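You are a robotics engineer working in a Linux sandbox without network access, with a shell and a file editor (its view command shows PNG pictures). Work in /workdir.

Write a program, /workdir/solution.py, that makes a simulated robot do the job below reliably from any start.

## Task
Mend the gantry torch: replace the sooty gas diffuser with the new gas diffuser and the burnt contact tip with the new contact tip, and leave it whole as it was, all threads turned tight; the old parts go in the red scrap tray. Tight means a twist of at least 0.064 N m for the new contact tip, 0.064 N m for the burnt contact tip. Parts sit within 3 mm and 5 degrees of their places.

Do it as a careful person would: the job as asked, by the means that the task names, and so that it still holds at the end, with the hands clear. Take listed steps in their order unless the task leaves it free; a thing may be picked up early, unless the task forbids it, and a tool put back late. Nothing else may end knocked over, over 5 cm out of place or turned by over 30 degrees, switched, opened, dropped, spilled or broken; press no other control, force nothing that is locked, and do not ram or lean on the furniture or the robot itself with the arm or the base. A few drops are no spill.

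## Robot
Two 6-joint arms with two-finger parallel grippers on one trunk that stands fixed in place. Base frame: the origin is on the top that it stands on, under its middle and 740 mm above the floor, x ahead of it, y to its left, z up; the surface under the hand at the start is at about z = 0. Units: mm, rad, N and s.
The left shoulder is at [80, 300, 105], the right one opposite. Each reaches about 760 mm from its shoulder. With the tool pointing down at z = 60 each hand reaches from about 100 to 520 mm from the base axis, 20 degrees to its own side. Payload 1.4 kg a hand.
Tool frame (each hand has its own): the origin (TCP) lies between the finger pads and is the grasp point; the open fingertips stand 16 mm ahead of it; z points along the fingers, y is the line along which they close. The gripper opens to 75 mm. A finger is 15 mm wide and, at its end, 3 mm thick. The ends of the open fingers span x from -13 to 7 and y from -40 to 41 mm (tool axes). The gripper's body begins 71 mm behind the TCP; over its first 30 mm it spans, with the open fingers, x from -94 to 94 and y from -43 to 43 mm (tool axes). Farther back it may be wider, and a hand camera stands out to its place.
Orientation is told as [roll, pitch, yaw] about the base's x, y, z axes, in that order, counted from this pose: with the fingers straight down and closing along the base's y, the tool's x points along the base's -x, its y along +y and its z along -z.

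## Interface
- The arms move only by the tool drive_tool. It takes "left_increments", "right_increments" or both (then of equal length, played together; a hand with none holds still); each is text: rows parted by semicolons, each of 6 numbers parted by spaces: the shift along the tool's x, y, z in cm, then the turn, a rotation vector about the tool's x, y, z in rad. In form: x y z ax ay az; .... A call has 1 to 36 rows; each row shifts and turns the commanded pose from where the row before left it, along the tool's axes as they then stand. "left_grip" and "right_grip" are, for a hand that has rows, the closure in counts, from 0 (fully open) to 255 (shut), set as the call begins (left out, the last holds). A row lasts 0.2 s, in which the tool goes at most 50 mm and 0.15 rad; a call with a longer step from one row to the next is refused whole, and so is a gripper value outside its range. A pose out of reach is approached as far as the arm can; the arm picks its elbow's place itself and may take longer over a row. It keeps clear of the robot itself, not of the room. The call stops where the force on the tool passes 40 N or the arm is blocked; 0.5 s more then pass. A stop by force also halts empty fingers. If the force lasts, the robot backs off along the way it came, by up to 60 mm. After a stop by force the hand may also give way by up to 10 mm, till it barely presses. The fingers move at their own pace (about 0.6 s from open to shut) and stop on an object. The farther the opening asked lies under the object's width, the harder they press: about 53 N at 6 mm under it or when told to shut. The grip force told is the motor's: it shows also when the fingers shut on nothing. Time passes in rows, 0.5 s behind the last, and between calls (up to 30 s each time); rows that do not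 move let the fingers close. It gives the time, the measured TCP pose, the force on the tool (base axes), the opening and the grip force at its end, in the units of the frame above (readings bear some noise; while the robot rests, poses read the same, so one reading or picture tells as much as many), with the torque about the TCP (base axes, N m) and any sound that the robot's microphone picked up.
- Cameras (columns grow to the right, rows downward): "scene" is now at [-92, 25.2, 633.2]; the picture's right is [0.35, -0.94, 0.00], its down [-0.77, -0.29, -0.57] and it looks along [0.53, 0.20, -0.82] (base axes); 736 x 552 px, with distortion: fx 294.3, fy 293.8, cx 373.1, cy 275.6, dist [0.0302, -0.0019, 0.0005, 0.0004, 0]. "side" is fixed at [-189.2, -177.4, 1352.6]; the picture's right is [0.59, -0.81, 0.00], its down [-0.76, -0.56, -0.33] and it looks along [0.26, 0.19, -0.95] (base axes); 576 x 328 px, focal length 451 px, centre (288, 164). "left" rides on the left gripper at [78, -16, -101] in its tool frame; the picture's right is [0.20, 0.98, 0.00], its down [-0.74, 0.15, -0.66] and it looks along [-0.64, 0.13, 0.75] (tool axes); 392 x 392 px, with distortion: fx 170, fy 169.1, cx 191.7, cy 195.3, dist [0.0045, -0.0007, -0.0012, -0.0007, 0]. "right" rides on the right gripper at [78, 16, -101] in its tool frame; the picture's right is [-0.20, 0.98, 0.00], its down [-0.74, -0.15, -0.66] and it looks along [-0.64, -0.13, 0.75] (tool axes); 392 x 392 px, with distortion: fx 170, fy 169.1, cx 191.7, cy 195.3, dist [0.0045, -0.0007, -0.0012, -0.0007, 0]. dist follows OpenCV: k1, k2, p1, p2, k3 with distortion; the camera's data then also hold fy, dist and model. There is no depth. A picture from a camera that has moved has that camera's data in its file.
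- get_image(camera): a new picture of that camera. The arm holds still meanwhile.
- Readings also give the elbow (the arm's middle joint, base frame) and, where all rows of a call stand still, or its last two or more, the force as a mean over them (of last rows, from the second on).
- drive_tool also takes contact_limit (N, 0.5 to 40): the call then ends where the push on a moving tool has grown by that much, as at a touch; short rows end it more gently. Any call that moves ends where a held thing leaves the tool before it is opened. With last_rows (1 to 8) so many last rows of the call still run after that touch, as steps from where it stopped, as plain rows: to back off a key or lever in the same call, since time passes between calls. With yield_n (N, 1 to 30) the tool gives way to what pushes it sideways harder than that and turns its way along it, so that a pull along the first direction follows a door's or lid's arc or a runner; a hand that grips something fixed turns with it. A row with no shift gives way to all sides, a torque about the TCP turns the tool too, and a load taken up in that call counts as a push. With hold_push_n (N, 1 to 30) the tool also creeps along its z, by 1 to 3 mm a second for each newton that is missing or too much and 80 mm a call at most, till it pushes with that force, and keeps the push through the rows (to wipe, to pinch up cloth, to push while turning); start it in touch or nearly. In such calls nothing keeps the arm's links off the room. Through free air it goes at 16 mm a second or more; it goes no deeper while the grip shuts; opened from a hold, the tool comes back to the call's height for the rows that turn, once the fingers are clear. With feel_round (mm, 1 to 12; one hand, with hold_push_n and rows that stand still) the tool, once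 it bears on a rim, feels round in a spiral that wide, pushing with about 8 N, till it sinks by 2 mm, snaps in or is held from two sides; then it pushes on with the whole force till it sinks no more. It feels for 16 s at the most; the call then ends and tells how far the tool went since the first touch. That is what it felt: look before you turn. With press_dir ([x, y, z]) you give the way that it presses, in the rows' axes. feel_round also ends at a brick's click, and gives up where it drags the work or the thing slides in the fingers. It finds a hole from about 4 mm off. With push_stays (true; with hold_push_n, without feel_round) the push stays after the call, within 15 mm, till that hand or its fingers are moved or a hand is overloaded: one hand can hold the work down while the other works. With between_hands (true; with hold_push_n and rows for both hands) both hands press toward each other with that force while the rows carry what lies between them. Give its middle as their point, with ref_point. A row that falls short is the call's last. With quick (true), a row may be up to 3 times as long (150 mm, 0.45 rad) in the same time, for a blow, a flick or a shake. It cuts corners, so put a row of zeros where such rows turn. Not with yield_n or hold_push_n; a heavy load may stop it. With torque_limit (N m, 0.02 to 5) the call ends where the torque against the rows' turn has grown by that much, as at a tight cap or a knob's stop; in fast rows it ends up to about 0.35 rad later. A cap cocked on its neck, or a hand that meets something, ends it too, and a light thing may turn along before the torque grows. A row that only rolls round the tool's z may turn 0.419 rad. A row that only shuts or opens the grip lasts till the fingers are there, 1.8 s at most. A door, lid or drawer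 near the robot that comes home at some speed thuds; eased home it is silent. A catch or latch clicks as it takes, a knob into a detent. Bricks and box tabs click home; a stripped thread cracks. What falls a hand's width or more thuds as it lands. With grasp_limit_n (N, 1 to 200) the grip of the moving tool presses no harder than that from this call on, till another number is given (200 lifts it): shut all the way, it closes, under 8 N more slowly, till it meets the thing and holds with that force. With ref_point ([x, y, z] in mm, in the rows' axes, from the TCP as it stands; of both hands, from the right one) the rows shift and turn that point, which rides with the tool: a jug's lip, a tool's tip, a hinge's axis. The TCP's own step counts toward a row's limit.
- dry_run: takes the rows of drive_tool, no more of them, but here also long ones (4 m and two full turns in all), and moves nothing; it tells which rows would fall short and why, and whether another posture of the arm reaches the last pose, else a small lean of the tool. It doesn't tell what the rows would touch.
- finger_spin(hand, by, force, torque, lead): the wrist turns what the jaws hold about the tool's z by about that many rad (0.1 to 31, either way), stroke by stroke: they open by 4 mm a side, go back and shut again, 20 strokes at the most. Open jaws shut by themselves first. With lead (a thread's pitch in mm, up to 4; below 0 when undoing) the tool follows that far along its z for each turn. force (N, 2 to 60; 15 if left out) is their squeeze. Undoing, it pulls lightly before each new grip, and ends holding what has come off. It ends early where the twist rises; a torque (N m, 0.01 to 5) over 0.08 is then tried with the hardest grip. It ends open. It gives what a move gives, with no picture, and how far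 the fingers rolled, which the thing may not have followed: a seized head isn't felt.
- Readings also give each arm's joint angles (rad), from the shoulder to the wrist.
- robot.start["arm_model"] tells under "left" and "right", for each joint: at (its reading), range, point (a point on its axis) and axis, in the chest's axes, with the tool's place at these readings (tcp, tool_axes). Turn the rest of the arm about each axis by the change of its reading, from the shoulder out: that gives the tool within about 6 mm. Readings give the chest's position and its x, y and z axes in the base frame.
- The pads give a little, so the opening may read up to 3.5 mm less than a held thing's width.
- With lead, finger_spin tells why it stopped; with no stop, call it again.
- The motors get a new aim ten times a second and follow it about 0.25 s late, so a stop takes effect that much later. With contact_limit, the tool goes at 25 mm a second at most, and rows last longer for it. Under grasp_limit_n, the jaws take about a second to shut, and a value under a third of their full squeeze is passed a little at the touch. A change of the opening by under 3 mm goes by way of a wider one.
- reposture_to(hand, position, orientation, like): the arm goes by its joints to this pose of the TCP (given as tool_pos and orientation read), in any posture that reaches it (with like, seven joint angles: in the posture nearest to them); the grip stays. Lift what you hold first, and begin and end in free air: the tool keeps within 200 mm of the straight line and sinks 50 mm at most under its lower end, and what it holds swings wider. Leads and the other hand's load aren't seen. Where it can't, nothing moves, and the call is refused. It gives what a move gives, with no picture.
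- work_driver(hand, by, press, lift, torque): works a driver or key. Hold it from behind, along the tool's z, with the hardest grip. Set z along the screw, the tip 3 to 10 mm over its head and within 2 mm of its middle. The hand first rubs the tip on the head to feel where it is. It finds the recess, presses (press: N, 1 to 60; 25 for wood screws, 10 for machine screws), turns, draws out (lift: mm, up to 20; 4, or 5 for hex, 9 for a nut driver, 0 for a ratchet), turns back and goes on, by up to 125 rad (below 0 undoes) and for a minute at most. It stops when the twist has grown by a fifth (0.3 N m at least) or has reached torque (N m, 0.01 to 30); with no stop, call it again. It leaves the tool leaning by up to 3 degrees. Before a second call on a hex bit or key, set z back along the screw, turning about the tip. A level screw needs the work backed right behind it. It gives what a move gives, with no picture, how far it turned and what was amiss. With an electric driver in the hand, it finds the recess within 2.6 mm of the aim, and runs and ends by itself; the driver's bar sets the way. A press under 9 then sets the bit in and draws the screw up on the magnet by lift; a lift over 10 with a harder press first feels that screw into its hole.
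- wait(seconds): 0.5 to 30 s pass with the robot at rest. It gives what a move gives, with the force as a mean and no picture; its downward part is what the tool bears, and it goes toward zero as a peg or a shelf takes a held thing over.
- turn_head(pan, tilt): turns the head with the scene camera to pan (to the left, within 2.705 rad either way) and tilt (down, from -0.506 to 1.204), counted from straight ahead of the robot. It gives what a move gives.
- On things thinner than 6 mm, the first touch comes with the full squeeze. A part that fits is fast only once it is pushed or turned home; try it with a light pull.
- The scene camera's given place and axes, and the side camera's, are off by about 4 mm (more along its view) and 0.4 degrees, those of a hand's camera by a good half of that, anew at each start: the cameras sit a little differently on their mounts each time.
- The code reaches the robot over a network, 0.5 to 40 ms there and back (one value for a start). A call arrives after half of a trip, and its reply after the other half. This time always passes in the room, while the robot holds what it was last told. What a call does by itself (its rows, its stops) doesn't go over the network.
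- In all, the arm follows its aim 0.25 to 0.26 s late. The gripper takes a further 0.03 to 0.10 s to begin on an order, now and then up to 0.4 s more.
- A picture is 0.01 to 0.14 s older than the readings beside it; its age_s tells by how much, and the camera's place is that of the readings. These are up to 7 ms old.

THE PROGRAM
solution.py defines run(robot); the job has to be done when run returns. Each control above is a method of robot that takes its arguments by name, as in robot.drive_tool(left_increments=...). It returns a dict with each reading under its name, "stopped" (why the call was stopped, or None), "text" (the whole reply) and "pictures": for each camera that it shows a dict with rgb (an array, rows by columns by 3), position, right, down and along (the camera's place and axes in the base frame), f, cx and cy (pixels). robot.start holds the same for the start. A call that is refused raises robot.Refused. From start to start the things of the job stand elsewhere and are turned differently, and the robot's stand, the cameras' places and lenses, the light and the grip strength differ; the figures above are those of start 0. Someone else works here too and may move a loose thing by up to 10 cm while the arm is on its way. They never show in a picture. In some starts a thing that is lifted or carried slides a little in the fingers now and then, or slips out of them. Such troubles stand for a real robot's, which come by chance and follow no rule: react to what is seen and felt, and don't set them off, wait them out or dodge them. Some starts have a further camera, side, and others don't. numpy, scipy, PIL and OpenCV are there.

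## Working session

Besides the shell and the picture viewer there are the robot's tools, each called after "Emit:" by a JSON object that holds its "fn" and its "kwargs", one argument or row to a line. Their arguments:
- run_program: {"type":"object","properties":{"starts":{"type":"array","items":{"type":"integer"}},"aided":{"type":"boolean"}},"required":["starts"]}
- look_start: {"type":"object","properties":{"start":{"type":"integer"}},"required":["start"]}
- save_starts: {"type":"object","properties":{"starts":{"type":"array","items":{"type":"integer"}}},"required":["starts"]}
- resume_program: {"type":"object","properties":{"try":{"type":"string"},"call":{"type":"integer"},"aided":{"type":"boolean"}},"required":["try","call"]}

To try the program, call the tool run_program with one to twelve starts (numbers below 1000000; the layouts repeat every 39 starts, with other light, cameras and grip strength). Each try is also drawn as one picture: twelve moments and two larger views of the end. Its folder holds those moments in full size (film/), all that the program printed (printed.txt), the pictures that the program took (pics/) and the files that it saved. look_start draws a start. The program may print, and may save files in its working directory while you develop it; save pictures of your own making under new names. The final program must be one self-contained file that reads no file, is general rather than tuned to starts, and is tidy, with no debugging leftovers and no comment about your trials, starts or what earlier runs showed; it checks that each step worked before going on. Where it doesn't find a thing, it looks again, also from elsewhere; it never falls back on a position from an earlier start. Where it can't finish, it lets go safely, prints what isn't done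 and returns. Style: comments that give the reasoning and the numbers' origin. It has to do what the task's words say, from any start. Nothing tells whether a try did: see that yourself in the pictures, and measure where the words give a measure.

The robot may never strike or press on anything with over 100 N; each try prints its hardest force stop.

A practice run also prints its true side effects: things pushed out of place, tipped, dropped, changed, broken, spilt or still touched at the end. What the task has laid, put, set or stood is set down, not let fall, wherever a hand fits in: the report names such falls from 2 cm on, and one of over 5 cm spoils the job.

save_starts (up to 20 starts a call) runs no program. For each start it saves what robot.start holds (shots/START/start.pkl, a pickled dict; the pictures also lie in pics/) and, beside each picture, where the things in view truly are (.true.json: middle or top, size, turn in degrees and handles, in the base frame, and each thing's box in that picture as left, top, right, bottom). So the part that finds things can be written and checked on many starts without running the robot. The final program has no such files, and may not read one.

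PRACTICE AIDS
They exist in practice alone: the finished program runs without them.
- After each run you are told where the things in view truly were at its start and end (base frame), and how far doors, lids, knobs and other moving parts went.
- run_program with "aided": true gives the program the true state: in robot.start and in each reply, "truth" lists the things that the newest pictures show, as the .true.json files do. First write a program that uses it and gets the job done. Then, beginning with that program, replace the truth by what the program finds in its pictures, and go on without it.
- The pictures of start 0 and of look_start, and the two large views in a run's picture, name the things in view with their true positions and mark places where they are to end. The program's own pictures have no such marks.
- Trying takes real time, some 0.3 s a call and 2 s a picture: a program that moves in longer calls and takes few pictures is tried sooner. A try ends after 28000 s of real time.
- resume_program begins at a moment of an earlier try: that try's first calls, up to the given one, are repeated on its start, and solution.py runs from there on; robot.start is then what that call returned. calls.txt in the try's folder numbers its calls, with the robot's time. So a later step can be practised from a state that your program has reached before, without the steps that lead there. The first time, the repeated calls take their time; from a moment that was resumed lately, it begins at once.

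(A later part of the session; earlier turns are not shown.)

```bash
cd /workdir/dev && cat k_steps.py
```

```text
from k_job import *

# ---------------------------------------------------------------------------
# The job
# ---------------------------------------------------------------------------

HOLDER_TOP, HOLDER_RADIUS = 101.0, 6.5
PITCH = 1.0  # mm; a right-hand thread of four turns
FIRST_TWIST = -np.radians(45)
# Places to try for an opening, in steps along and across the hand's heading. The camera
# measures a held part well across its line of sight, less well along it.
HOPS = [(0, 0), (0, 0), (1, 0), (-1, 0), (0, 0), (2, 0), (-2, 0), (0, 1), (0, -1),
        (1, 1), (-1, -1), (1, -1), (-1, 1), (3, 0), (-3, 0)]
HOP = 1.7  # mm; the chamfers catch a part from about 1.4 mm off
# Squeezed with 22 N, the hexagon slips round in the pads near 0.3 N m, which spares the
# thread. The twist is read to about 0.03 N m, so one that reads 0.17 N m over the joints'
# friction is well above the 0.064 N m that are asked.
TIGHTENING_FORCE, TIGHT_TWIST = 22, 0.17


class Job(Handler):
    # -- threads

    def turning_plans(self, part, way_round, goals=None):
        """Plans whose arc turns the tip by two flats, or by one where there is no room for that."""
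        plans, opening = [], part.width + 17
        for rank, held in enumerate(grips_on(part, (0.28, 0.42, 0.18))):
            for arm in self.arms:
                room = self.room(arm, part)
                ways = {way.spin: way for way in self.ways(room, part, part.frame, held, opening)}
                stranded = goals and not any(self.ways(room, part, goal, held, opening) for goal in goals(arm))
                for first, steps in np.ndindex(len(HEADINGS), 9):
                    arc = [ways.get(HEADINGS[(first + way_round * i) % len(HEADINGS)]) for i in range(steps + 1)]
                    if steps in (4, 8) and all(arc):
                        cost = np.mean([way.cost for way in arc]) + 3 * rank + 25 * (steps == 4) + 60 * bool(stranded)
                        plans.append(Plan(cost, arm, held, opening, arc[0], [way.hand for way in arc]))
        return sorted(plans, key=lambda plan: plan.cost)

    def holds_fast(self, arm):
        """A light pull: a thread keeps the hand within a millimetre, else it rises by 4 to 8."""
        arm.follow([arm.link], free=False)
        before = arm.hand
        arm.move(raised(before, 8), stride=4.0, free=False)
        self.rose = arm.hand[2, 3] - before[2, 3]  # dev
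        return arm.hand[2, 3] - before[2, 3] < 2.8

    def swing_back(self, plan, arc):
        plan.arm.jaws(plan.opening)
        plan.arm.move(*arc[::-1], stride=35.0)

    def unscrew(self, part, goals):
        """Turns the tip out stroke by stroke, and ends holding it."""
        plan = self.approach(part, self.turning_plans(part, 1, goals))
        arm, planned = plan.arm, part.frame[2, 3]
        gain = PITCH * (len(plan.arc) - 1) / len(HEADINGS)
        for stroke in range(int(8 * PITCH / gain)):
            arc = [raised(hand, part.frame[2, 3] - planned) for hand in plan.arc]
            if stroke % 4 == 0:
                self.look(arm)
            self.grip_on_torch(arm, part, arc[0], plan.held)
            arm.move(*[raised(hand, gain) for hand in arc[1:]], stride=35.0, free=False)
            part.frame = raised(part.frame, min(gain, part.seat + part.play - part.frame[2, 3]))
            if part.frame[2, 3] > part.seat + 2.5:
                held = inverse(arm.hand) @ part.frame
                if not self.holds_fast(arm):
                    part.frame = arm.hand @ held
                    self.lift(arm, part, raised(arc[-1], 45))
                    return arm
            arm.follow([arm.link], free=False)
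            self.swing_back(plan, arc[:-1])
        raise Trouble(f"the {part.name} does not come out")

    def tighten(self, part):
        """Turns the tip in until two strokes in a row meet the twist of its seat."""
        plan = self.approach(part, self.turning_plans(part, -1))
        arm, planned, felt = plan.arm, part.frame[2, 3], 0
        gain = PITCH * (len(plan.arc) - 1) / len(HEADINGS)

        def twist_at(hand):
            arm.move(hand, stride=35.0, free=False)
            return arm.reply[arm.name + "_ft_torque"][2]

        self.look(arm)
        arm.move(plan.arc[0], stride=10.0)
        friction = max(np.mean([twist_at(hand) for hand in plan.arc[1:]]), 0.03)  # with open jaws
        self.friction = friction  # dev
        self.swing_back(plan, plan.arc[:-1])
        for stroke in range(int(8 * PITCH / gain)):
            arc = [raised(hand, part.frame[2, 3] - planned) for hand in plan.arc]
            if stroke % 4 == 3:
                self.look(arm)
            overdue = stroke * gain > part.play + 1  # then the pads may be slipping early
            self.grip_on_torch(arm, part, arc[0], plan.held, TIGHTENING_FORCE * (1.6 if overdue else 1))
            self.twists = []  # dev
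            if part.frame[2, 3] > part.seat + 1.2:
                step = len(arc) - 1
                arm.move(*[raised(hand, -1.5) for hand in arc[1:]], stride=35.0, free=False)
            else:  # the twist shows for some 20 degrees before the hexagon slips; it is read every 15
                for step in range(1, len(arc)):
                    twist = twist_at(raised(arc[step], -1.5)) - friction
                    self.twists.append(round(twist, 2))  # dev
                    if twist > TIGHT_TWIST:
                        break
                felt = felt + 1 if twist > TIGHT_TWIST else 0
            part.frame = raised(part.frame, max(-gain, part.seat - part.frame[2, 3]))
            if felt == 2:
                arm.jaws(plan.opening)
                arm.move(raised(arm.hand, 45), stride=12.0)
                return arm
            self.swing_back(plan, arc[:step])
        raise Trouble(f"the {part.name} does not get tight")

    # -- putting parts on

    def foot_height(self, arm):
        return (arm.hand @ arm.held)[2, 3]

    def tries(self, arm, entry, depth, twist=0.0):
        """Brings the load over the torch and lowers it at one place after another, aiming
        `depth` below the height `entry` at which it may catch. Yields each time, with the
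        hand's pose for its foot at height 0."""
        part = arm.load
        _, way, _ = self.bring(arm, [part.home], twist)
        clear = max(entry, *(other.seat + other.length for other in self.things if other.mounted), HOLDER_TOP) + 5
        for count, offset in enumerate(HOPS):
            if count in (5, 10):  # it may have slid since it was measured
                arm.move(raised(arm.hand, way.hover[2, 3] - arm.hand[2, 3]), stride=10.0)
                self.measure_load(arm, self.look(arm))
            hand = about_axis(way.spin) @ pose((*HOP * np.array(offset), 0)) @ inverse(arm.held)
            if count % 5 == 0:
                arm.move(raised(hand, clear), stride=10.0)
                self.look(arm)
                arm.settle(raised(hand, clear), 0.8, arm.held[:3, 3])
            arm.move(raised(hand, entry + 4), stride=10.0)
            arm.settle(raised(hand, entry + 4), 0.5, arm.held[:3, 3], height=1.2)
            arm.move(raised(hand, entry - depth), stride=3.0, free=False)
            self.check_grip(arm, part)
            stopped_at = self.foot_height(arm)
            yield hand
            if count < 2 and abs(stopped_at - entry) < 4:
                # It stood on the rim, whose height is known. That tells where it sits along the
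                # camera's line of sight (doubt 2 mm; the height is felt to 0.5 mm).
                sight = unit(carry(arm.held, part.middle) - arm.mount[:3, 3])
                rise = sight @ hand[2, :3]
                arm.held = pose(sight * (entry - stopped_at) * rise / (rise**2 + (0.5 / 2) ** 2)) @ arm.held
            arm.move(raised(arm.hand, entry + 5 - self.foot_height(arm)), stride=4.0, free=False)
        raise Trouble(f"the {part.name} does not go on")

    def leave_mounted(self, arm):
        part = arm.load
        part.mounted, part.frame = True, raised(part.home, part.play)
        self.let_go(arm, part, 55 * UP)

    def slide_on(self, arm, entry):
        """Slides the diffuser or the nozzle down the torch until it rests."""
        part = arm.load
        rest, jams = part.seat + part.play, 0
        for hand in self.tries(arm, entry, 8):
            if self.foot_height(arm) < entry - 2.8:  # on the rim it reads within 2 mm of the rim's height
                arm.move(raised(hand, rest - 3), stride=4.0, free=False)
                if self.foot_height(arm) < rest + 5:
                    return self.leave_mounted(arm)
                jams += 1
                if jams == 4:  # it is held aslant, and wants a fresh grip
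                    raise Trouble(f"the {part.name} jams on the way down")

    def start_thread(self, arm):
        """Sets the tip into the holder and turns it, until a pull shows that the thread has it."""
        for hand in self.tries(arm, HOLDER_TOP, 7, FIRST_TWIST):
            if norm((arm.hand @ arm.held - hand @ arm.held)[:2, 3]) < 3.2:  # else it has skidded on the rim
                arm.move(*[about_axis(FIRST_TWIST * i / 3) @ raised(hand, HOLDER_TOP - 7) for i in (1, 2, 3)], free=False)
            if self.holds_fast(arm):
                return self.leave_mounted(arm)

    def press_home(self, part):
        """Takes a fresh, centred grip and presses the nozzle over its O-rings. The joints give,
        so the aim goes ever deeper: one step beyond the snap, or to twice the rings' force."""
        # Under a lean of more than 0.28, the wrist gives enough to cock the nozzle.
        leans, opening = (0.15, 0.22, 0.28, 0.35, 0.42), part.width + 18
        plans = [Plan(way.cost + 100 * max(lean - 0.28, 0), arm, held, opening, way)
                 for lean, held in zip(leans, grips_on(part, leans)) for arm in self.arms
                 for way in self.ways(self.room(arm, part), part, part.frame, held, opening, empty=True)]
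        plan = self.approach(part, sorted(plans, key=lambda plan: plan.cost))
        arm, hand = plan.arm, plan.way.hand
        self.look(arm)
        self.grip_on_torch(arm, part, hand, plan.held, 40)
        snapped = False
        for depth in range(14, 50, 5):
            arm.move(raised(hand, -depth), stride=4.0, free=False)
            if snapped or arm.reply[arm.name + "_ft_force"][2] > 24:
                break
            snapped = "snap" in arm.reply["text"]
        snapped = snapped or "snap" in arm.reply["text"]
        self.let_go(arm, part, 55 * UP)
        return arm, snapped

    # -- the steps; each takes up from wherever an earlier go at it ended

    def locate(self, part):
        """Brings the knowledge of the bench up to date, and finds the part if it is lost."""
        if part.frame is not None:
            self.survey()
            return
        try:
            self.search(part, self.lost_over_torch)
        except Trouble:
            if part is not self.old_diffuser or self.nozzle.mounted:
                raise
            self.uncover(part)

    def uncover(self, part):
        """The diffuser sits loose inside the nozzle, which can take it along to the bench and
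        then stands over it. So the nozzle is set somewhere else."""
        self.locate(self.nozzle)
        arm = self.fetch(self.nozzle, lambda arm: self.spots_for(arm, self.nozzle, [pose()]))
        part.frame = pose((arm.hand @ arm.held)[:3, 3] * FLAT)  # keeps that place free
        try:
            self.put_aside(arm)
        finally:
            part.frame = None
        self.search(part)

    def face_torch(self):
        for arm in self.arms:
            if self.vantage(arm, np.zeros(3), 175, margin=5):
                return arm
        raise Trouble("no hand gets a view of the torch")

    def check_on_torch(self, arm, part, expected):
        share = self.share_seen(self.look(arm), part, part.frame if expected else part.home)
        self.share = share  # dev
        if (share > 0.5) != expected:
            part.mounted, part.frame = False, None
            raise Trouble(f"the {part.name} is {'not' if expected else 'still'} on the torch")

    def holder_bare(self, view):
        """Whether the holder's brass shows (coolness under -0.4) where the diffuser (over 0.2) would hide it."""
        front = unit(view.eye * FLAT) * HOLDER_RADIUS
        points = [turn(UP * angle) @ front + height * UP for angle in (-0.6, 0, 0.6) for height in (83, 87, 91, 95)]
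        self.cool = map_coordinates(tones(view)[1], view.project(points).T[::-1], order=1).mean()  # dev
        return map_coordinates(tones(view)[1], view.project(points).T[::-1], order=1).mean() < -0.1

    def take_nozzle_off(self):
        """The loose diffuser can wedge in the nozzle and come along, only to drop out on the way.
        Then the nozzle goes back on, which strings the diffuser on the tip again, for a fresh pull."""
        part, pulls = self.nozzle, 0
        self.locate(part)
        while part.mounted:
            plans = self.plans(part, grips_on(part, UPRIGHT_LEANS[:4]), lambda arm: self.spots_for(arm, part, [pose()]))
            arm, pulls = self.take_off(part, plans), pulls + 1
            view = self.look(arm)
            self.measure_load(arm, view)
            short = self.old_tip.seat + self.old_tip.length + 15 - self.foot_height(arm)
            if short > 0:  # it has slid in the fingers, and would catch on the tip
                arm.move(raised(arm.hand, short), stride=10.0, free=False)
            if pulls < 3 and self.holder_bare(view):
                self.slide_on(arm, self.old_diffuser.seat + self.old_diffuser.length)
            else:
                self.put_aside(arm)
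                self.search(part)

    def tray_spots(self, arm, part):
        """Places in the tray for a part, standing or lying as it is now."""
        frame = arm.hand @ arm.held if arm.load is part else part.frame
        return [self.tray.frame @ pose((0, y, Tray.FLOOR) - carry(posture, part.middle) * FLAT) @ posture
                for y in (-30, 30, 0) for posture in (part.postures[:1] if frame[2, 2] > 0.7 else part.postures[1::6])]

    def scrap(self, part):
        self.locate(part)
        if self.tray.frame is None:
            self.search(self.tray)
        if self.in_tray(part):
            return

        def goals(arm):
            return self.tray_spots(arm, part)

        if not part.mounted:
            arm = self.fetch(part, goals, upright=False)
        elif part is self.old_tip:
            arm = self.unscrew(part, goals)
        else:
            arm = self.take_off(part, self.plans(part, grips_on(part, UPRIGHT_LEANS[:4]), goals))
        for _ in range(4):
            goal, way, view = self.bring(arm, goals(arm), count=len(goals(arm)))
            expected = self.tray.frame
            if not self.sees(view, self.tray, arm):
                self.search(self.tray)
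            elif norm((self.tray.frame - expected)[:3, 3]) < 8:
                break
        else:
            raise Trouble("the scrap tray is not where it seemed")
        self.set_down(arm, goal, way)
        self.check_scrapped(arm, part)

    def check_scrapped(self, arm, part):
        view = self.look(arm)
        floor = painted(view, [Solid(pose(part.frame[:3, 3]), 0, 10, radius=40).outline()])
        size = painted(view, [carry(part.frame, piece) for piece in part.pieces]).sum()
        share = (soot(*tones(view)) * floor * self.shown(view, arm, part)).sum() / size
        self.share = share  # dev
        if share < 0.2:
            part.frame = None
            raise Trouble(f"the {part.name} is not seen in the tray")

    def fit_diffuser(self):
        part = self.new_diffuser
        self.locate(part)
        if part.mounted:
            arm = self.face_torch()
        else:
            arm = self.fetch(part, lambda arm: [part.home])
            self.slide_on(arm, HOLDER_TOP)
        self.check_on_torch(arm, part, True)

    def fit_tip(self):
        part = self.new_tip
        self.locate(part)
        if not part.mounted:
            self.start_thread(self.fetch(part, lambda arm: [part.home], twist=FIRST_TWIST))
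            self.park()
        self.check_on_torch(self.tighten(part), part, True)

    def fit_nozzle(self):
        part = self.nozzle
        self.locate(part)
        if not part.mounted:
            self.slide_on(self.fetch(part, lambda arm: [part.home]), self.new_diffuser.seat + self.new_diffuser.length)
            self.park()
        arm, snapped = self.press_home(part)
        frame, agreeing = part.fit_outline(self.look(arm), arm, raised(part.home, 3), (0.5, 0.5, 6, 0.01, 0.01))
        self.fitted = step_of(inverse(part.home) @ frame), agreeing  # dev
        proud = max(frame[2, 3] - part.seat, 0)  # a picture tells it to some 2 mm
        part.frame = raised(part.home, proud)
        if agreeing < 30:
            self.check_on_torch(arm, part, True)
        if proud > (5 if snapped else 2.5):
            raise Trouble("the nozzle is not home")

    def finish(self):
        """A last look at the bench, in case someone has taken the scrap out again."""
        self.scrap(self.old_tip)
        self.scrap(self.old_diffuser)
        self.park()

    def recover(self):
        """After trouble: whatever is still held is set down, and the arms are parked."""
        if self.base is None:
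            return
        reply = self.robot.wait(seconds=1.5)  # jaws that have lost their part are shut by then
        for arm in self.arms:
            arm.take(reply)
            near_torch = norm(arm.hand[:2, 3]) < 40
            if not is_parked(arm):
                self.lost_over_torch |= near_torch
                arm.troubled.append(arm.link)
            if arm.load and not arm.holds(arm.load):
                arm.load = None
            if arm.squeezes and not arm.load and (near_torch or arm.hand[2, 3] < self.nozzle.length):
                arm.jaws(arm.opening + 12)
        self.rise()
        self.park()
        for arm in self.arms:
            if arm.load:
                self.put_aside(arm)
        self.park()

    def prepare(self):
        if self.base is None:
            self.set_up()
        for arm in self.arms:
            if not arm.calibrated:
                self.calibrate(arm)
        for thing in self.tray, self.new_tip, self.new_diffuser:
            if thing.frame is None:
                self.search(thing)

    def attempt(self, name, step):
        self.lost_over_torch = False  # whether a missing part may have stayed on the torch
        for count in range(6):
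            try:
                if count:
                    self.recover()
                step()
                return True
            except (Trouble, self.robot.Refused) as trouble:
                print(f"Trouble in the step '{name}': {trouble}")
        return False

    def run(self):
        steps = [("find the torch, the tray and the new parts", self.prepare),
                 ("take the nozzle off", self.take_nozzle_off),
                 ("put the burnt contact tip in the scrap tray", lambda: self.scrap(self.old_tip)),
                 ("put the sooty gas diffuser in the scrap tray", lambda: self.scrap(self.old_diffuser)),
                 ("fit the new gas diffuser", self.fit_diffuser),
                 ("screw the new contact tip in tight", self.fit_tip),
                 ("put the nozzle back on", self.fit_nozzle),
                 ("check the scrap and take the hands clear", self.finish)]
        for index, (name, step) in enumerate(steps):
            if not self.attempt(name, step):
                self.attempt("let go safely", self.recover)
                print("Not done:", "; ".join(name for name, _ in steps[index:]))
                return
        print("The torch is mended.")
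```

```bash
cd /workdir/dev && cat k_cell.py k_room.py
```

```text
from k_find import *

# ---------------------------------------------------------------------------
# The work cell: what stands where, looking, and getting about
# ---------------------------------------------------------------------------

HEADINGS = np.radians(np.arange(-180, 180, 15))


class Cell:
    def __init__(self, robot):
        self.robot = robot
        self.arms = [Arm(robot, name) for name in ("right", "left")]
        # Sizes from the hand cameras' pictures and the jaws' opening. The tips are held on the
        # hexagon, the nozzle on its straight part, the diffuser clear of the seat below it.
        self.nozzle = Nozzle("nozzle", copper, NOZZLE, 65, 52, 27.5, 10)
        self.old_tip = Part("burnt contact tip", soot, TIP, 94, 20, 11, 4)
        self.new_tip = BrightTip("new contact tip", copper, TIP, 94, 20, 11, 4)
        self.old_diffuser = Part("sooty gas diffuser", soot, DIFFUSER, 79, 13, 20, 0)
        self.new_diffuser = WhiteRing("new gas diffuser", grey, DIFFUSER, 79, 13, 20, 0)
        self.tray = Tray("scrap tray", scarlet, (50, 65), 32)
        self.rack = Box("tip rack", grey, (15, 45), 16)
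        self.nozzle.blank = [circle(self.nozzle.length * UP, 11.5)[0]]  # its white mouth
        for part in self.nozzle, self.old_tip, self.old_diffuser:
            part.mounted, part.frame = True, part.home
        self.things = [self.tray, self.rack, self.new_tip, self.new_diffuser,
                       self.nozzle, self.old_tip, self.old_diffuser]
        self.base = self.head = self.overview = None
        self.fixtures, self.leaflet = [], []

    # -- what is where

    def placed(self, *without):
        return [thing for thing in self.things if thing.frame is not None and thing not in without]

    def solids(self, arm, *without):
        """Everything that stands on the bench, as far as it is known, and the arm at rest."""
        return (self.fixtures + self.leaflet + [solid for thing in self.placed(*without) for solid in thing.solids()]
                + [solid for other in self.arms if other is not arm for solid in arm_solids(other)])

    def room(self, arm, *without):
        """The bench ends some 240 mm outside a shoulder at the least, and a wall may follow;
        the hand goes farther out only for a thing that lies there."""
        across = [carry(inverse(self.base), thing.centre)[1] for thing in self.placed()]
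        sides = [Solid(self.base @ pose((0, side * (max(530, 170 + max(side * y for y in across)) + 100), 0)),
                       0, 900, (900, 100)) for side in (1, -1)]
        return Room(arm, [BENCH, PLATE] + sides + self.solids(arm, *without))

    def in_tray(self, part):
        return (isinstance(part, Part) and part.frame is not None and self.tray.frame is not None
                and self.tray.floor.spans(part.centre))

    def on_bench(self, place):
        x, y, _ = carry(inverse(self.base), place)
        return -60 < x < 600 and abs(y) < 600

    def shown(self, view, arm, thing, *riders):
        """The pixels that are not taken up by what is already known, or by the hand itself."""
        without, shades = (thing, *riders), tones(view)
        pieces = [solid.outline() for solid in self.solids(arm, self.rack, *without)
                  if solid not in self.leaflet + BLACK_NECK]
        if self.tray in self.placed(*without) and thing.tone is not soot:
            pieces.append(carry(self.tray.frame, self.tray.pieces[0]))
        if arm:
            hand = arm.hand
            balls = hand_spheres(arm.name, arm.opening)[:-3]
            corners = np.vstack([np.eye(3), -np.eye(3)])
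            pieces += [carry(hand, ball[:3] + 1.3 * ball[3] * corners) for ball in balls]
            if arm.load and arm.load not in without:
                pieces += [carry(hand @ arm.held, piece) for piece in arm.load.pieces]
        shown = clear_of(view, pieces)
        # Copper that shows well within the black neck stands in front of it.
        neck = np.uint8(clear_of(view, [solid.outline() for solid in BLACK_NECK]) == 0)
        before = cv2.erode(neck, disc(3)) * shown * (thing.tone is copper) * (copper(*shades) > 0.5)
        before = cv2.dilate(cv2.morphologyEx(np.uint8(before), cv2.MORPH_OPEN, disc(1)), disc(8))
        shown = shown * np.maximum(1 - neck, before)
        # The leaflet and the rack are white all round. So they end where wood begins, or a dark
        # part that lies on it; the parts in the leaflet's drawings don't touch the wood.
        white = self.leaflet + (self.rack.solids() if self.rack in self.placed(thing) else [])
        insides = [clear_of(view, [solid.outline()]) == 0 for solid in white]
        inside = np.any([neck < 0, *insides], 0)
        bench = wood(*shades) | (thing.tone is not grey) & (thing.tone(*shades) > 0.2)
        bench = cv2.morphologyEx(np.uint8(bench & (shown > 0)), cv2.MORPH_OPEN, np.ones((3, 3)))
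        labels = cv2.connectedComponents(bench)[1]
        islands = cv2.connectedComponents(np.uint8(inside & ~np.isin(labels, labels[~inside & (bench > 0)])))[1]
        largest = [np.bincount(islands[mask & (islands > 0)], minlength=1).argmax() for mask in insides]
        return shown * ((islands == 0) | ~np.isin(islands, largest))

    def sees(self, view, thing, arm=None):
        """Looks for a loose thing in a view, and notes its place."""
        reach = np.inf
        if isinstance(thing, Part):
            reach = 30 * thing.width if arm else reach  # farther off, it is under six pixels wide
            thing.floors = [PLATE, *[tray.floor for tray in self.placed() if tray is self.tray], BENCH]
        before, riders = thing.frame, [part for part in self.things if thing is self.tray and self.in_tray(part)]
        found = thing.find(view, self.shown(view, arm, thing, *riders),
                           lambda place: self.on_bench(place) and norm(place - view.eye) < reach)
        for part in riders:
            part.frame = pose((thing.frame - before)[:3, 3]) @ part.frame
        if found and isinstance(thing, Part) and thing.standing:
            # Against the black neck a part looks longer, and so farther; but it can't be in the neck.
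            out = thing.centre * FLAT - np.clip(thing.centre[1], 0, 80) * LEFTWARD
            thing.frame = pose(unit(out) * max(13 + thing.radius - norm(out), 0)) @ thing.frame
        return found

    def share_seen(self, view, part, frame):
        """How much of a part's outline, were it at `frame`, has the part's colour."""
        cover = painted(view, [carry(frame, piece) for piece in part.pieces])
        cover = cv2.erode(cover, disc(1))
        return (part.tone(*tones(view)) * cover).sum() / (cover.sum() + 1e-9)

    # -- the head camera

    def head_picture(self):
        picture = self.robot.get_image(camera="scene")["pictures"]["scene"]
        return View(picture, given_pose(picture))

    def set_up(self):
        """Clears the head camera's view and ties the world frame to the torch."""
        for arm in self.arms:
            # A hand may begin just in front of the leaflet or just beside it. So it first
            # goes outward and a little back, and only then all the way back and up.
            arm.take(arm.reply)
            aside = pose((-25, 55 * SIDE[arm.name], 0)) @ arm.hand
            arm.move(aside, arm.shoulder @ hand_at((205, 65 * SIDE[arm.name], 85), 0, 0.3))
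            arm.get_in_step()
            arm.follow(np.linspace(arm.link, PARKED[arm.name], 6)[1:])
        for pan in 0, 0.4, -0.4:
            self.robot.turn_head(pan=pan, tilt=1.0)
            view = self.head_picture()
            torch = find_torch(view)
            if torch is not None:
                break
        else:
            raise Trouble("the torch is not to be seen")
        self.head = inverse(torch)
        self.base = inverse(pose(torch[:3, 3] * FLAT, turn(UP * turn_of(torch[:3, :3])[2])))
        self.fixtures = TORCH + robot_solids(self.base)
        for arm in self.arms:
            arm.shoulder = self.base @ arm.shoulder_in_base
        view.frame = self.head @ view.frame
        self.survey(view)

    def survey(self, view=None):
        """Finds the leaflet and all loose things afresh. What is not seen is taken to have stayed."""
        if view is None:
            self.park()
            view = self.head_picture()
            view.frame = self.head @ view.frame
        self.overview = view
        self.leaflet = find_leaflet(view, self.on_bench) or self.leaflet
        loose = [thing for thing in self.things if not thing.mounted
                 and all(thing is not arm.load for arm in self.arms)]
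        return [thing for thing in loose if self.sees(view, thing)]

    def free_spots(self, arm, part):
        """Bare places on the bench, best first: apart from other things, handy to arm and torch."""
        spots = carry(self.base, np.mgrid[50:430:25, -400:401:25, :1].reshape(3, -1).T)
        pixels = self.overview.project(spots[:, None] + np.vstack([circle((0, 0, 0), r)[0] for r in (10, 22, 34)]))
        bare = map_coordinates(1.0 * wood(*tones(self.overview)), pixels.T[::-1], order=0).min(0)
        room = Room(arm, [PLATE] + self.solids(arm, part))
        others = [thing.centre for thing in self.placed(part) if isinstance(thing, Part) and not thing.mounted]
        scored = []
        for spot in spots[bare > 0]:
            gap = room.gaps(np.array([[*spot + 10 * UP, 0]])).min()
            apart = min([norm(spot - centre) for centre in others] + [150])
            if gap > 40:
                scored.append((0.35 * norm(spot) + 0.4 * abs(norm((spot - arm.shoulder[:3, 3]) * FLAT) - 330)
                               - 1.5 * min(gap, 70) - apart, spot))
        return [spot for _, spot in sorted(scored, key=lambda entry: entry[0])]

    # -- getting about

    def spheres(self, arm):
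        spheres = hand_spheres(arm.name, arm.opening)
        return np.vstack([spheres, arm.load.spheres(arm.held)]) if arm.load else spheres

    def travel(self, arm, hand, *then, margin=0.0, slack=0.0):
        """Takes the hand to a pose if there is a way, also on to the poses `then` and `slack`
        mm round the last of them, for the corrections to come."""
        path = self.room(arm).route(arm.angles_for(hand), self.spheres(arm), margin)
        around = [pose(shift) @ last for last in then[-1:] for shift in circle(-slack * UP, slack, 4)[0]]
        if path is None or not arm.allows(path, [*then, *around]):
            return False
        arm.trail.append([*path[::-1], arm.link])
        arm.follow(path)
        return True

    def park(self):
        """Where no direct way is found, an arm goes back the way it came until there is one."""
        for arm in self.arms:
            while not is_parked(arm):
                path = self.room(arm).route(PARKED[arm.name], self.spheres(arm))
                if path is not None and arm.allows(path, []):
                    arm.follow(path)
                    break
                if not arm.trail:
                    raise Trouble(f"the {arm.name} arm has no way back")
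                arm.follow(arm.trail.pop())
            arm.trail.clear()

    def vantage(self, arm, target, height, used=(), margin=0.0):
        """Takes the hand to where its camera has the target well clear of the fingers, from a
        heading far from the `used` ones. False if it can't."""
        room, spheres, options = self.room(arm), self.spheres(arm), []
        # The picture is free from -0.15 to 0.65 rad off the fingers' direction.
        for lean, slant, drop in product((0.32, 0.45, 0.6), (0.3, 0.17, 0.05), (0, 35)):
            eye = (hand_at((height - drop) * UP, 0, lean) @ arm.mount)[:3, 3]
            back = eye[0] + eye[2] * np.tan(lean + slant)
            for heading in HEADINGS:
                hand = hand_at(target + (height - drop) * UP - back * turn(UP * heading)[:, 0], heading, lean)
                novelty = min([abs(wrapped(heading - other)) for other in used] + [1.0])
                options.append((room.cost(hand, spheres, margin) + 8 * (lean - slant) + drop / 12 - 12 * novelty, hand))
        options = sorted((o for o in options if np.isfinite(o[0])), key=lambda option: option[0])
        return any(self.travel(arm, hand, margin=margin) for _, hand in options[:12])

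    # -- the hand cameras

    def look(self, arm):
        """A picture from the hand. Whatever it shows of the plate corrects the arm's errors."""
        view = arm.picture()
        self.sight_torch(arm, view)
        return view

    def sight_torch(self, arm, view):
        slopes = arm.camera_slopes()
        doubt = slopes @ arm.doubt @ slopes.T
        start = np.zeros(6) if arm.sighted else rough_torch(view, doubt)
        if start is None:
            return False
        top = max([101] + [part.seat + part.length for part in self.things if part.mounted])
        into_hand = inverse(arm.hand)

        def edges(torch, reach):
            return plate_edges(view, torch, reach, lambda points: in_torch(points, top)
                               | in_hand(carry(into_hand @ torch, points), arm.opening))

        near = np.trace(doubt[:3, :3]) < 2.5**2
        step, covariance, agreeing = match(view, edges, np.eye(4), doubt,
                                           (4, 3, 2.5) if near else (8, 6, 4, 3, 2.5), start)
        # A whole view of the plate gives some 150 edges; a first fit must have most of them.
        if agreeing < (40 if arm.sighted else 90):
            return False
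        view.frame = inverse(nudge(step)) @ view.frame
        arm.learn(view.frame, covariance)
        arm.sighted = True
        return True

    def calibrate(self, arm):
        """The readings are off by degrees and centimetres. Views of the plate from three
        headings measure that; until the first is fitted, the hand keeps 45 mm from everything."""
        self.park()
        used, views, fingers = [], 0, False
        for _ in range(7):
            height, margin = ((150 + 25 * (views == 1), 10) if arm.sighted else (215, 45))
            if not self.vantage(arm, 55 * LEFTWARD, height, used, margin):
                break
            used.append(heading_of(arm.hand))
            view = arm.picture()
            fingers = fingers or arm.find_fingers(view)
            views += self.sight_torch(arm, view)
            if fingers and views >= 3:
                arm.calibrated = True
                return
        raise Trouble(f"the {arm.name} hand's camera gets no good view of the plate")

    def search(self, thing, maybe_mounted=False):
        """Finds a loose thing: with the head camera, else with the hands' cameras, first
        round the torch, which hides what stands behind it, then all over the bench."""
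        if thing in self.survey():
            return
        grid = carry(self.base, [(x, y, 0) for y in (-150, 150, -380, 380) for x in (300, 130, 450)])
        for target, count in [(np.zeros(3), 2), *((place, 1) for place in grid)]:
            for arm in sorted(self.arms, key=lambda arm: norm(arm.shoulder[:3, 3] - target))[:count]:
                used = []
                while len(used) < count and not arm.load and self.vantage(arm, target, 175, used, 5):
                    used.append(heading_of(arm.hand))
                    view = self.look(arm)
                    if maybe_mounted and count > 1 and self.share_seen(view, thing, raised(thing.home, 3)) > 0.6:
                        thing.mounted, thing.frame = True, raised(thing.home, thing.play)
                    if thing.mounted or self.sees(view, thing, arm) and self.confirm(thing, used[-1:]):
                        return self.park()
                self.park()
        thing.refuted.clear()  # one of those may have been the right place after all
        raise Trouble(f"the {thing.name} is not to be found")

    def confirm(self, thing, used):
        """A half-hidden part that stands can look like one that lies farther off. So the hands
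        look at its place from new headings, until two views agree."""
        for arm in sorted(self.arms, key=lambda arm: (is_parked(arm), norm(arm.shoulder[:3, 3] - thing.centre))):
            for _ in range(2):
                before = thing.centre
                if arm.load or not self.vantage(arm, before * FLAT, 165, used, 5):
                    break
                used = [*used, heading_of(arm.hand)]
                if self.sees(self.look(arm), thing, arm) and norm(thing.centre - before) < 8:
                    return True
            self.park()
        thing.refuted.append(thing.centre)
        thing.frame = None
        return False
from k_arm import *

# ---------------------------------------------------------------------------
# Room to move: the hand as spheres, everything else as solids
# ---------------------------------------------------------------------------


class Solid:
    """A prism along its frame's z whose section is a rectangle grown by a radius.
    `berth` is how far the hand would like to stay from it."""

    def __init__(self, frame, low, high, half=(0, 0), radius=0.0, berth=12.0):
        self.frame, self.low, self.high = frame, low, high
        self.half, self.radius, self.berth = np.array(half, float), radius, berth

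    def spans(self, place):
        return (abs(carry(inverse(self.frame), place)[:2]) < self.half).all()

    def outline(self):
        """Points on the surface, whose hull is the solid."""
        ring = circle((0, 0, 0), 1, 16)[0] @ turn(UP * 0.01)
        ring = ring * self.radius + np.sign(ring) * [*self.half, 0]
        heights = np.linspace(self.low, self.high, int((self.high - self.low) / 40) + 2)
        return carry(self.frame, (ring + heights[:, None, None] * UP).reshape(-1, 3))


BENCH = Solid(pose(), -50, 0, (2000, 2000), berth=0)
PLATE = Solid(pose((0, 65, 0)), 0, PLATE_TOP, (45, 105), berth=2)
BLACK_NECK = [Solid(along((0, 0, 27), LEFTWARD), 0, 80, radius=12),  # its level run
              Solid(pose(), 23, 50, radius=12.5),  # elbow
              Solid(pose(), 50, 65, radius=14)]  # collar
TORCH = [*BLACK_NECK,
         Solid(pose((0, 102, 0)), 0, 46, (25, 23)),  # clamp
         Solid(along((0, 0, 27), LEFTWARD), 124, 165, radius=17),  # hose nut
         Solid(pose(), 65, 79, radius=11),  # the nozzle's seat
         Solid(pose(), 79, 101, radius=6.5)]  # the tip's holder


def robot_solids(base):
    """The head's post and the arms' columns, each with its foot. The robot itself refuses
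    to bring a hand within some 30 mm of them."""
    return [Solid(base, 0, 30, radius=54, berth=20), Solid(base, 0, 150, radius=34, berth=35),
            Solid(base @ along((0, 0, 130), unit(np.array([-0.55, 0, 1]))), 0, 320, radius=30, berth=35),
            *(Solid(base @ pose((60, y, 0)), 0, 150, radius=52, berth=35) for y in (300, -300)),
            *(Solid(base @ pose((60, y, 0)), 0, 6, (40, 104), berth=4) for y in (300, -300))]


def arm_solids(arm):
    """Upper arm, forearm and hand of an arm at rest."""
    hand, points, _ = arm.chain(arm.link)
    limbs = [Solid(along(a, unit(b - a)), -35, norm(b - a) + 35, radius=56, berth=30)
             for a, b in zip(points[1:3], points[2:4])]
    return limbs + [Solid(hand, -260, 16, (80, 50), 22, berth=35)]


def finger_spheres():
    """One finger, from its outline: x, distance out from the pad's face, z, radius."""
    spheres = []
    for z in 14, 9, 3, -4, -12, -22, -34, -48, -62, -76:
        radius = np.interp(z, [-62, -45, -25, -15, 15], [32, 25, 13, 8, 2.5]) / 2
        back = np.interp(z, [-62, -26, -3, 15], [-70, -37, -21, -5.5]) + radius
        count = int((6 - radius - back) / max(1.3 * radius, 4)) + 2
        spheres += [(x, radius, z, radius) for x in np.linspace(back, 6 - radius, count)]
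    return np.array(spheres)


FINGER = finger_spheres()
BODY = np.array([(x, y, -88, 26) for x in (-76, -46, -16) for y in (-26, 0, 26)]
                + [(-44, 0, -125, 40), (-44, 0, -166, 45), (-56, 0, -205, 58)], float)


def hand_spheres(name, opening):
    """Spheres (x, y, z, radius) round the fingers, the body and the camera on its stalk."""
    finger = FINGER + [0, opening / 2, 0, 0]
    camera = [(82, -16 * SIDE[name], -108, 28), (45, -12 * SIDE[name], -113, 14), (20, -8 * SIDE[name], -117, 14)]
    return np.vstack([finger, finger * [1, -1, 1, 1], BODY, camera])


# The joints' ranges, less what friction makes the command lead; the elbow stays a little bent.
LOWEST = np.array([-2.4, -1.4, 0.55, -1.46, -1.44, -1.99])
HIGHEST = np.array([2.4, 1.9, 2.9, 1.47, 1.44, 1.99])
# Out of the head camera's view of the bench and of the other arm's way, yet inside the
# bench's edge, where a wall may stand.
PARKED = {name: backward(hand_at(turn(UP * 0.6 * side) @ [195, 0, 110], 0.6 * side, 0.3))
          for name, side in SIDE.items()}


def in_range(link, slack=0.03):
    return link is not None and (link > LOWEST - slack).all() and (link < HIGHEST + slack).all()


def is_parked(arm):
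    return abs(arm.link - PARKED[arm.name]).max() < 0.06


class Room:
    """The solids round an arm, for judging its postures and finding ways between them."""

    def __init__(self, arm, solids):
        self.arm = arm
        self.into = np.array([inverse(solid.frame) for solid in solids])
        self.sizes = np.array([[*s.half, s.radius, s.low, s.high] for s in solids]).T[..., None]
        self.berth = np.array([solid.berth for solid in solids])

    def gaps(self, spheres):
        """Each solid's distance from the nearest of some spheres (x, y, z, radius)."""
        x, y, z = np.moveaxis(self.into[:, :3, :3] @ spheres[:, :3].T + self.into[:, :3, 3:], 1, 0)
        half_x, half_y, radius, low, high = self.sizes
        x, y, end = abs(x) - half_x, abs(y) - half_y, np.maximum(low - z, z - high)
        side = np.hypot(np.maximum(x, 0), np.maximum(y, 0)) + np.minimum(np.maximum(x, y), 0) - radius
        distance = np.hypot(np.maximum(side, 0), np.maximum(end, 0)) + np.minimum(np.maximum(side, end), 0)
        return (distance - spheres[:, 3]).min(1)

    def gaps_at(self, link, spheres):
        """The same for the arm in a posture, with spheres that are given in its tool frame."""
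        hand, points, axes = self.arm.chain(link)
        motor = points[4] + 75 * axes[4]  # that of the wrist's side swing juts out along its axis
        limbs = np.c_[[points[2], (points[2] + points[3]) / 2, points[3], motor], [55, 45, 45, 42]]
        return self.gaps(np.vstack([np.c_[carry(hand, spheres[:, :3]), spheres[:, 3]], limbs]))

    def cost(self, hand, spheres, margin=0.0):
        """How awkward a hand pose is: near solids, near the wrist's limits, far stretched or
        folded, or like one that has led to trouble."""
        link = self.arm.angles_for(hand)
        if not in_range(link, 0.03 if self.arm.load else 0):  # a part is never held just as planned
            return np.inf
        gaps = self.gaps_at(link, spheres) - margin
        if gaps.min() < -0.5:
            return np.inf
        return (np.sum(np.maximum(self.berth - gaps, 0) ** 2 / (self.berth + 1)) + link[4] ** 2
                + 0.5 * link[5] ** 2 + 300 * max(link[3] - 1.32, 0) ** 2 + 8 * max(1.2 - link[2], 0) ** 2
                + 40 * max(link[2] - 2.45, 0) ** 2 + 8 * sum(abs(link - other).max() < 0.2 for other in self.arm.troubled))

    def hides(self, place, hand):
        """Whether a solid stands between a place and the camera of a hand."""
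        sight = unit(self.arm.camera_on(hand)[:3, 3] - place)
        return self.gaps(np.c_[place + np.arange(20, 120, 5)[:, None] * sight, np.full(20, 5)]).min() < 0

    def shows_plate(self, hand):
        """Whether a hand's camera sees enough of the plate to measure the arm's errors. Its
        picture reaches 1.15 times the depth to each side, and the plate is 210 mm long."""
        x, y, depth = carry(inverse(self.arm.camera_on(hand)), PLATE.frame[:3, 3])
        return max(abs(x), abs(y)) < 1.5 * depth

    def aloft(self, link, radius):
        """A posture with the same swing and roll that has the hand well above the torch."""
        high = backward(hand_at((radius, 0, 130), 0, 0.45))
        return np.array([link[0], *high[1:5], link[5]])

    def route(self, goal, spheres, margin=0.0):
        """Link angles from the present posture to another: straight if there is room, else
        level with the higher end, else aloft. Nothing is passed nearer than need be."""
        start = self.arm.link
        ends = np.minimum(self.gaps_at(start, spheres), self.gaps_at(goal, spheres))
        wanted = np.minimum(np.maximum(0.6 * self.berth, 18) + 0.6 * margin, ends) - 1
        hands = [self.arm.chain(link)[0] for link in (start, goal)]
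        top = max(hand[2, 3] for hand in hands)
        stops = [[]] + [[self.arm.angles_for(raised(hand, top + more - hand[2, 3])) for hand in hands]
                        for more in (0, 25, 60)]
        stops += [vias for radius in (250, 200, 320) for vias in (
            [self.aloft(goal, radius)], [self.aloft(start, radius)],
            [self.aloft(start, radius), self.aloft(goal, radius)])]
        best = -np.inf, None
        for vias in stops:
            if not all(map(in_range, vias)):
                continue
            corners = [start, *vias, goal]
            # Checked every 0.02 rad, some 8 mm of the hand; a row makes three such steps.
            path = np.vstack([np.linspace(a, b, 3 * int(abs(b - a).max() / 0.06) + 4)[1:]
                              for a, b in zip(corners, corners[1:]) if abs(b - a).max() > 1e-3 or b is goal])
            gaps = np.min([self.gaps_at(link, spheres) for link in path], 0)
            if (gaps >= wanted).all():
                return path[2::3]
            if (gaps >= np.minimum(8, ends - 3)).all():
                best = max(best, ((gaps - wanted).min(), path[2::3]), key=lambda entry: entry[0])
        return best[1]
```

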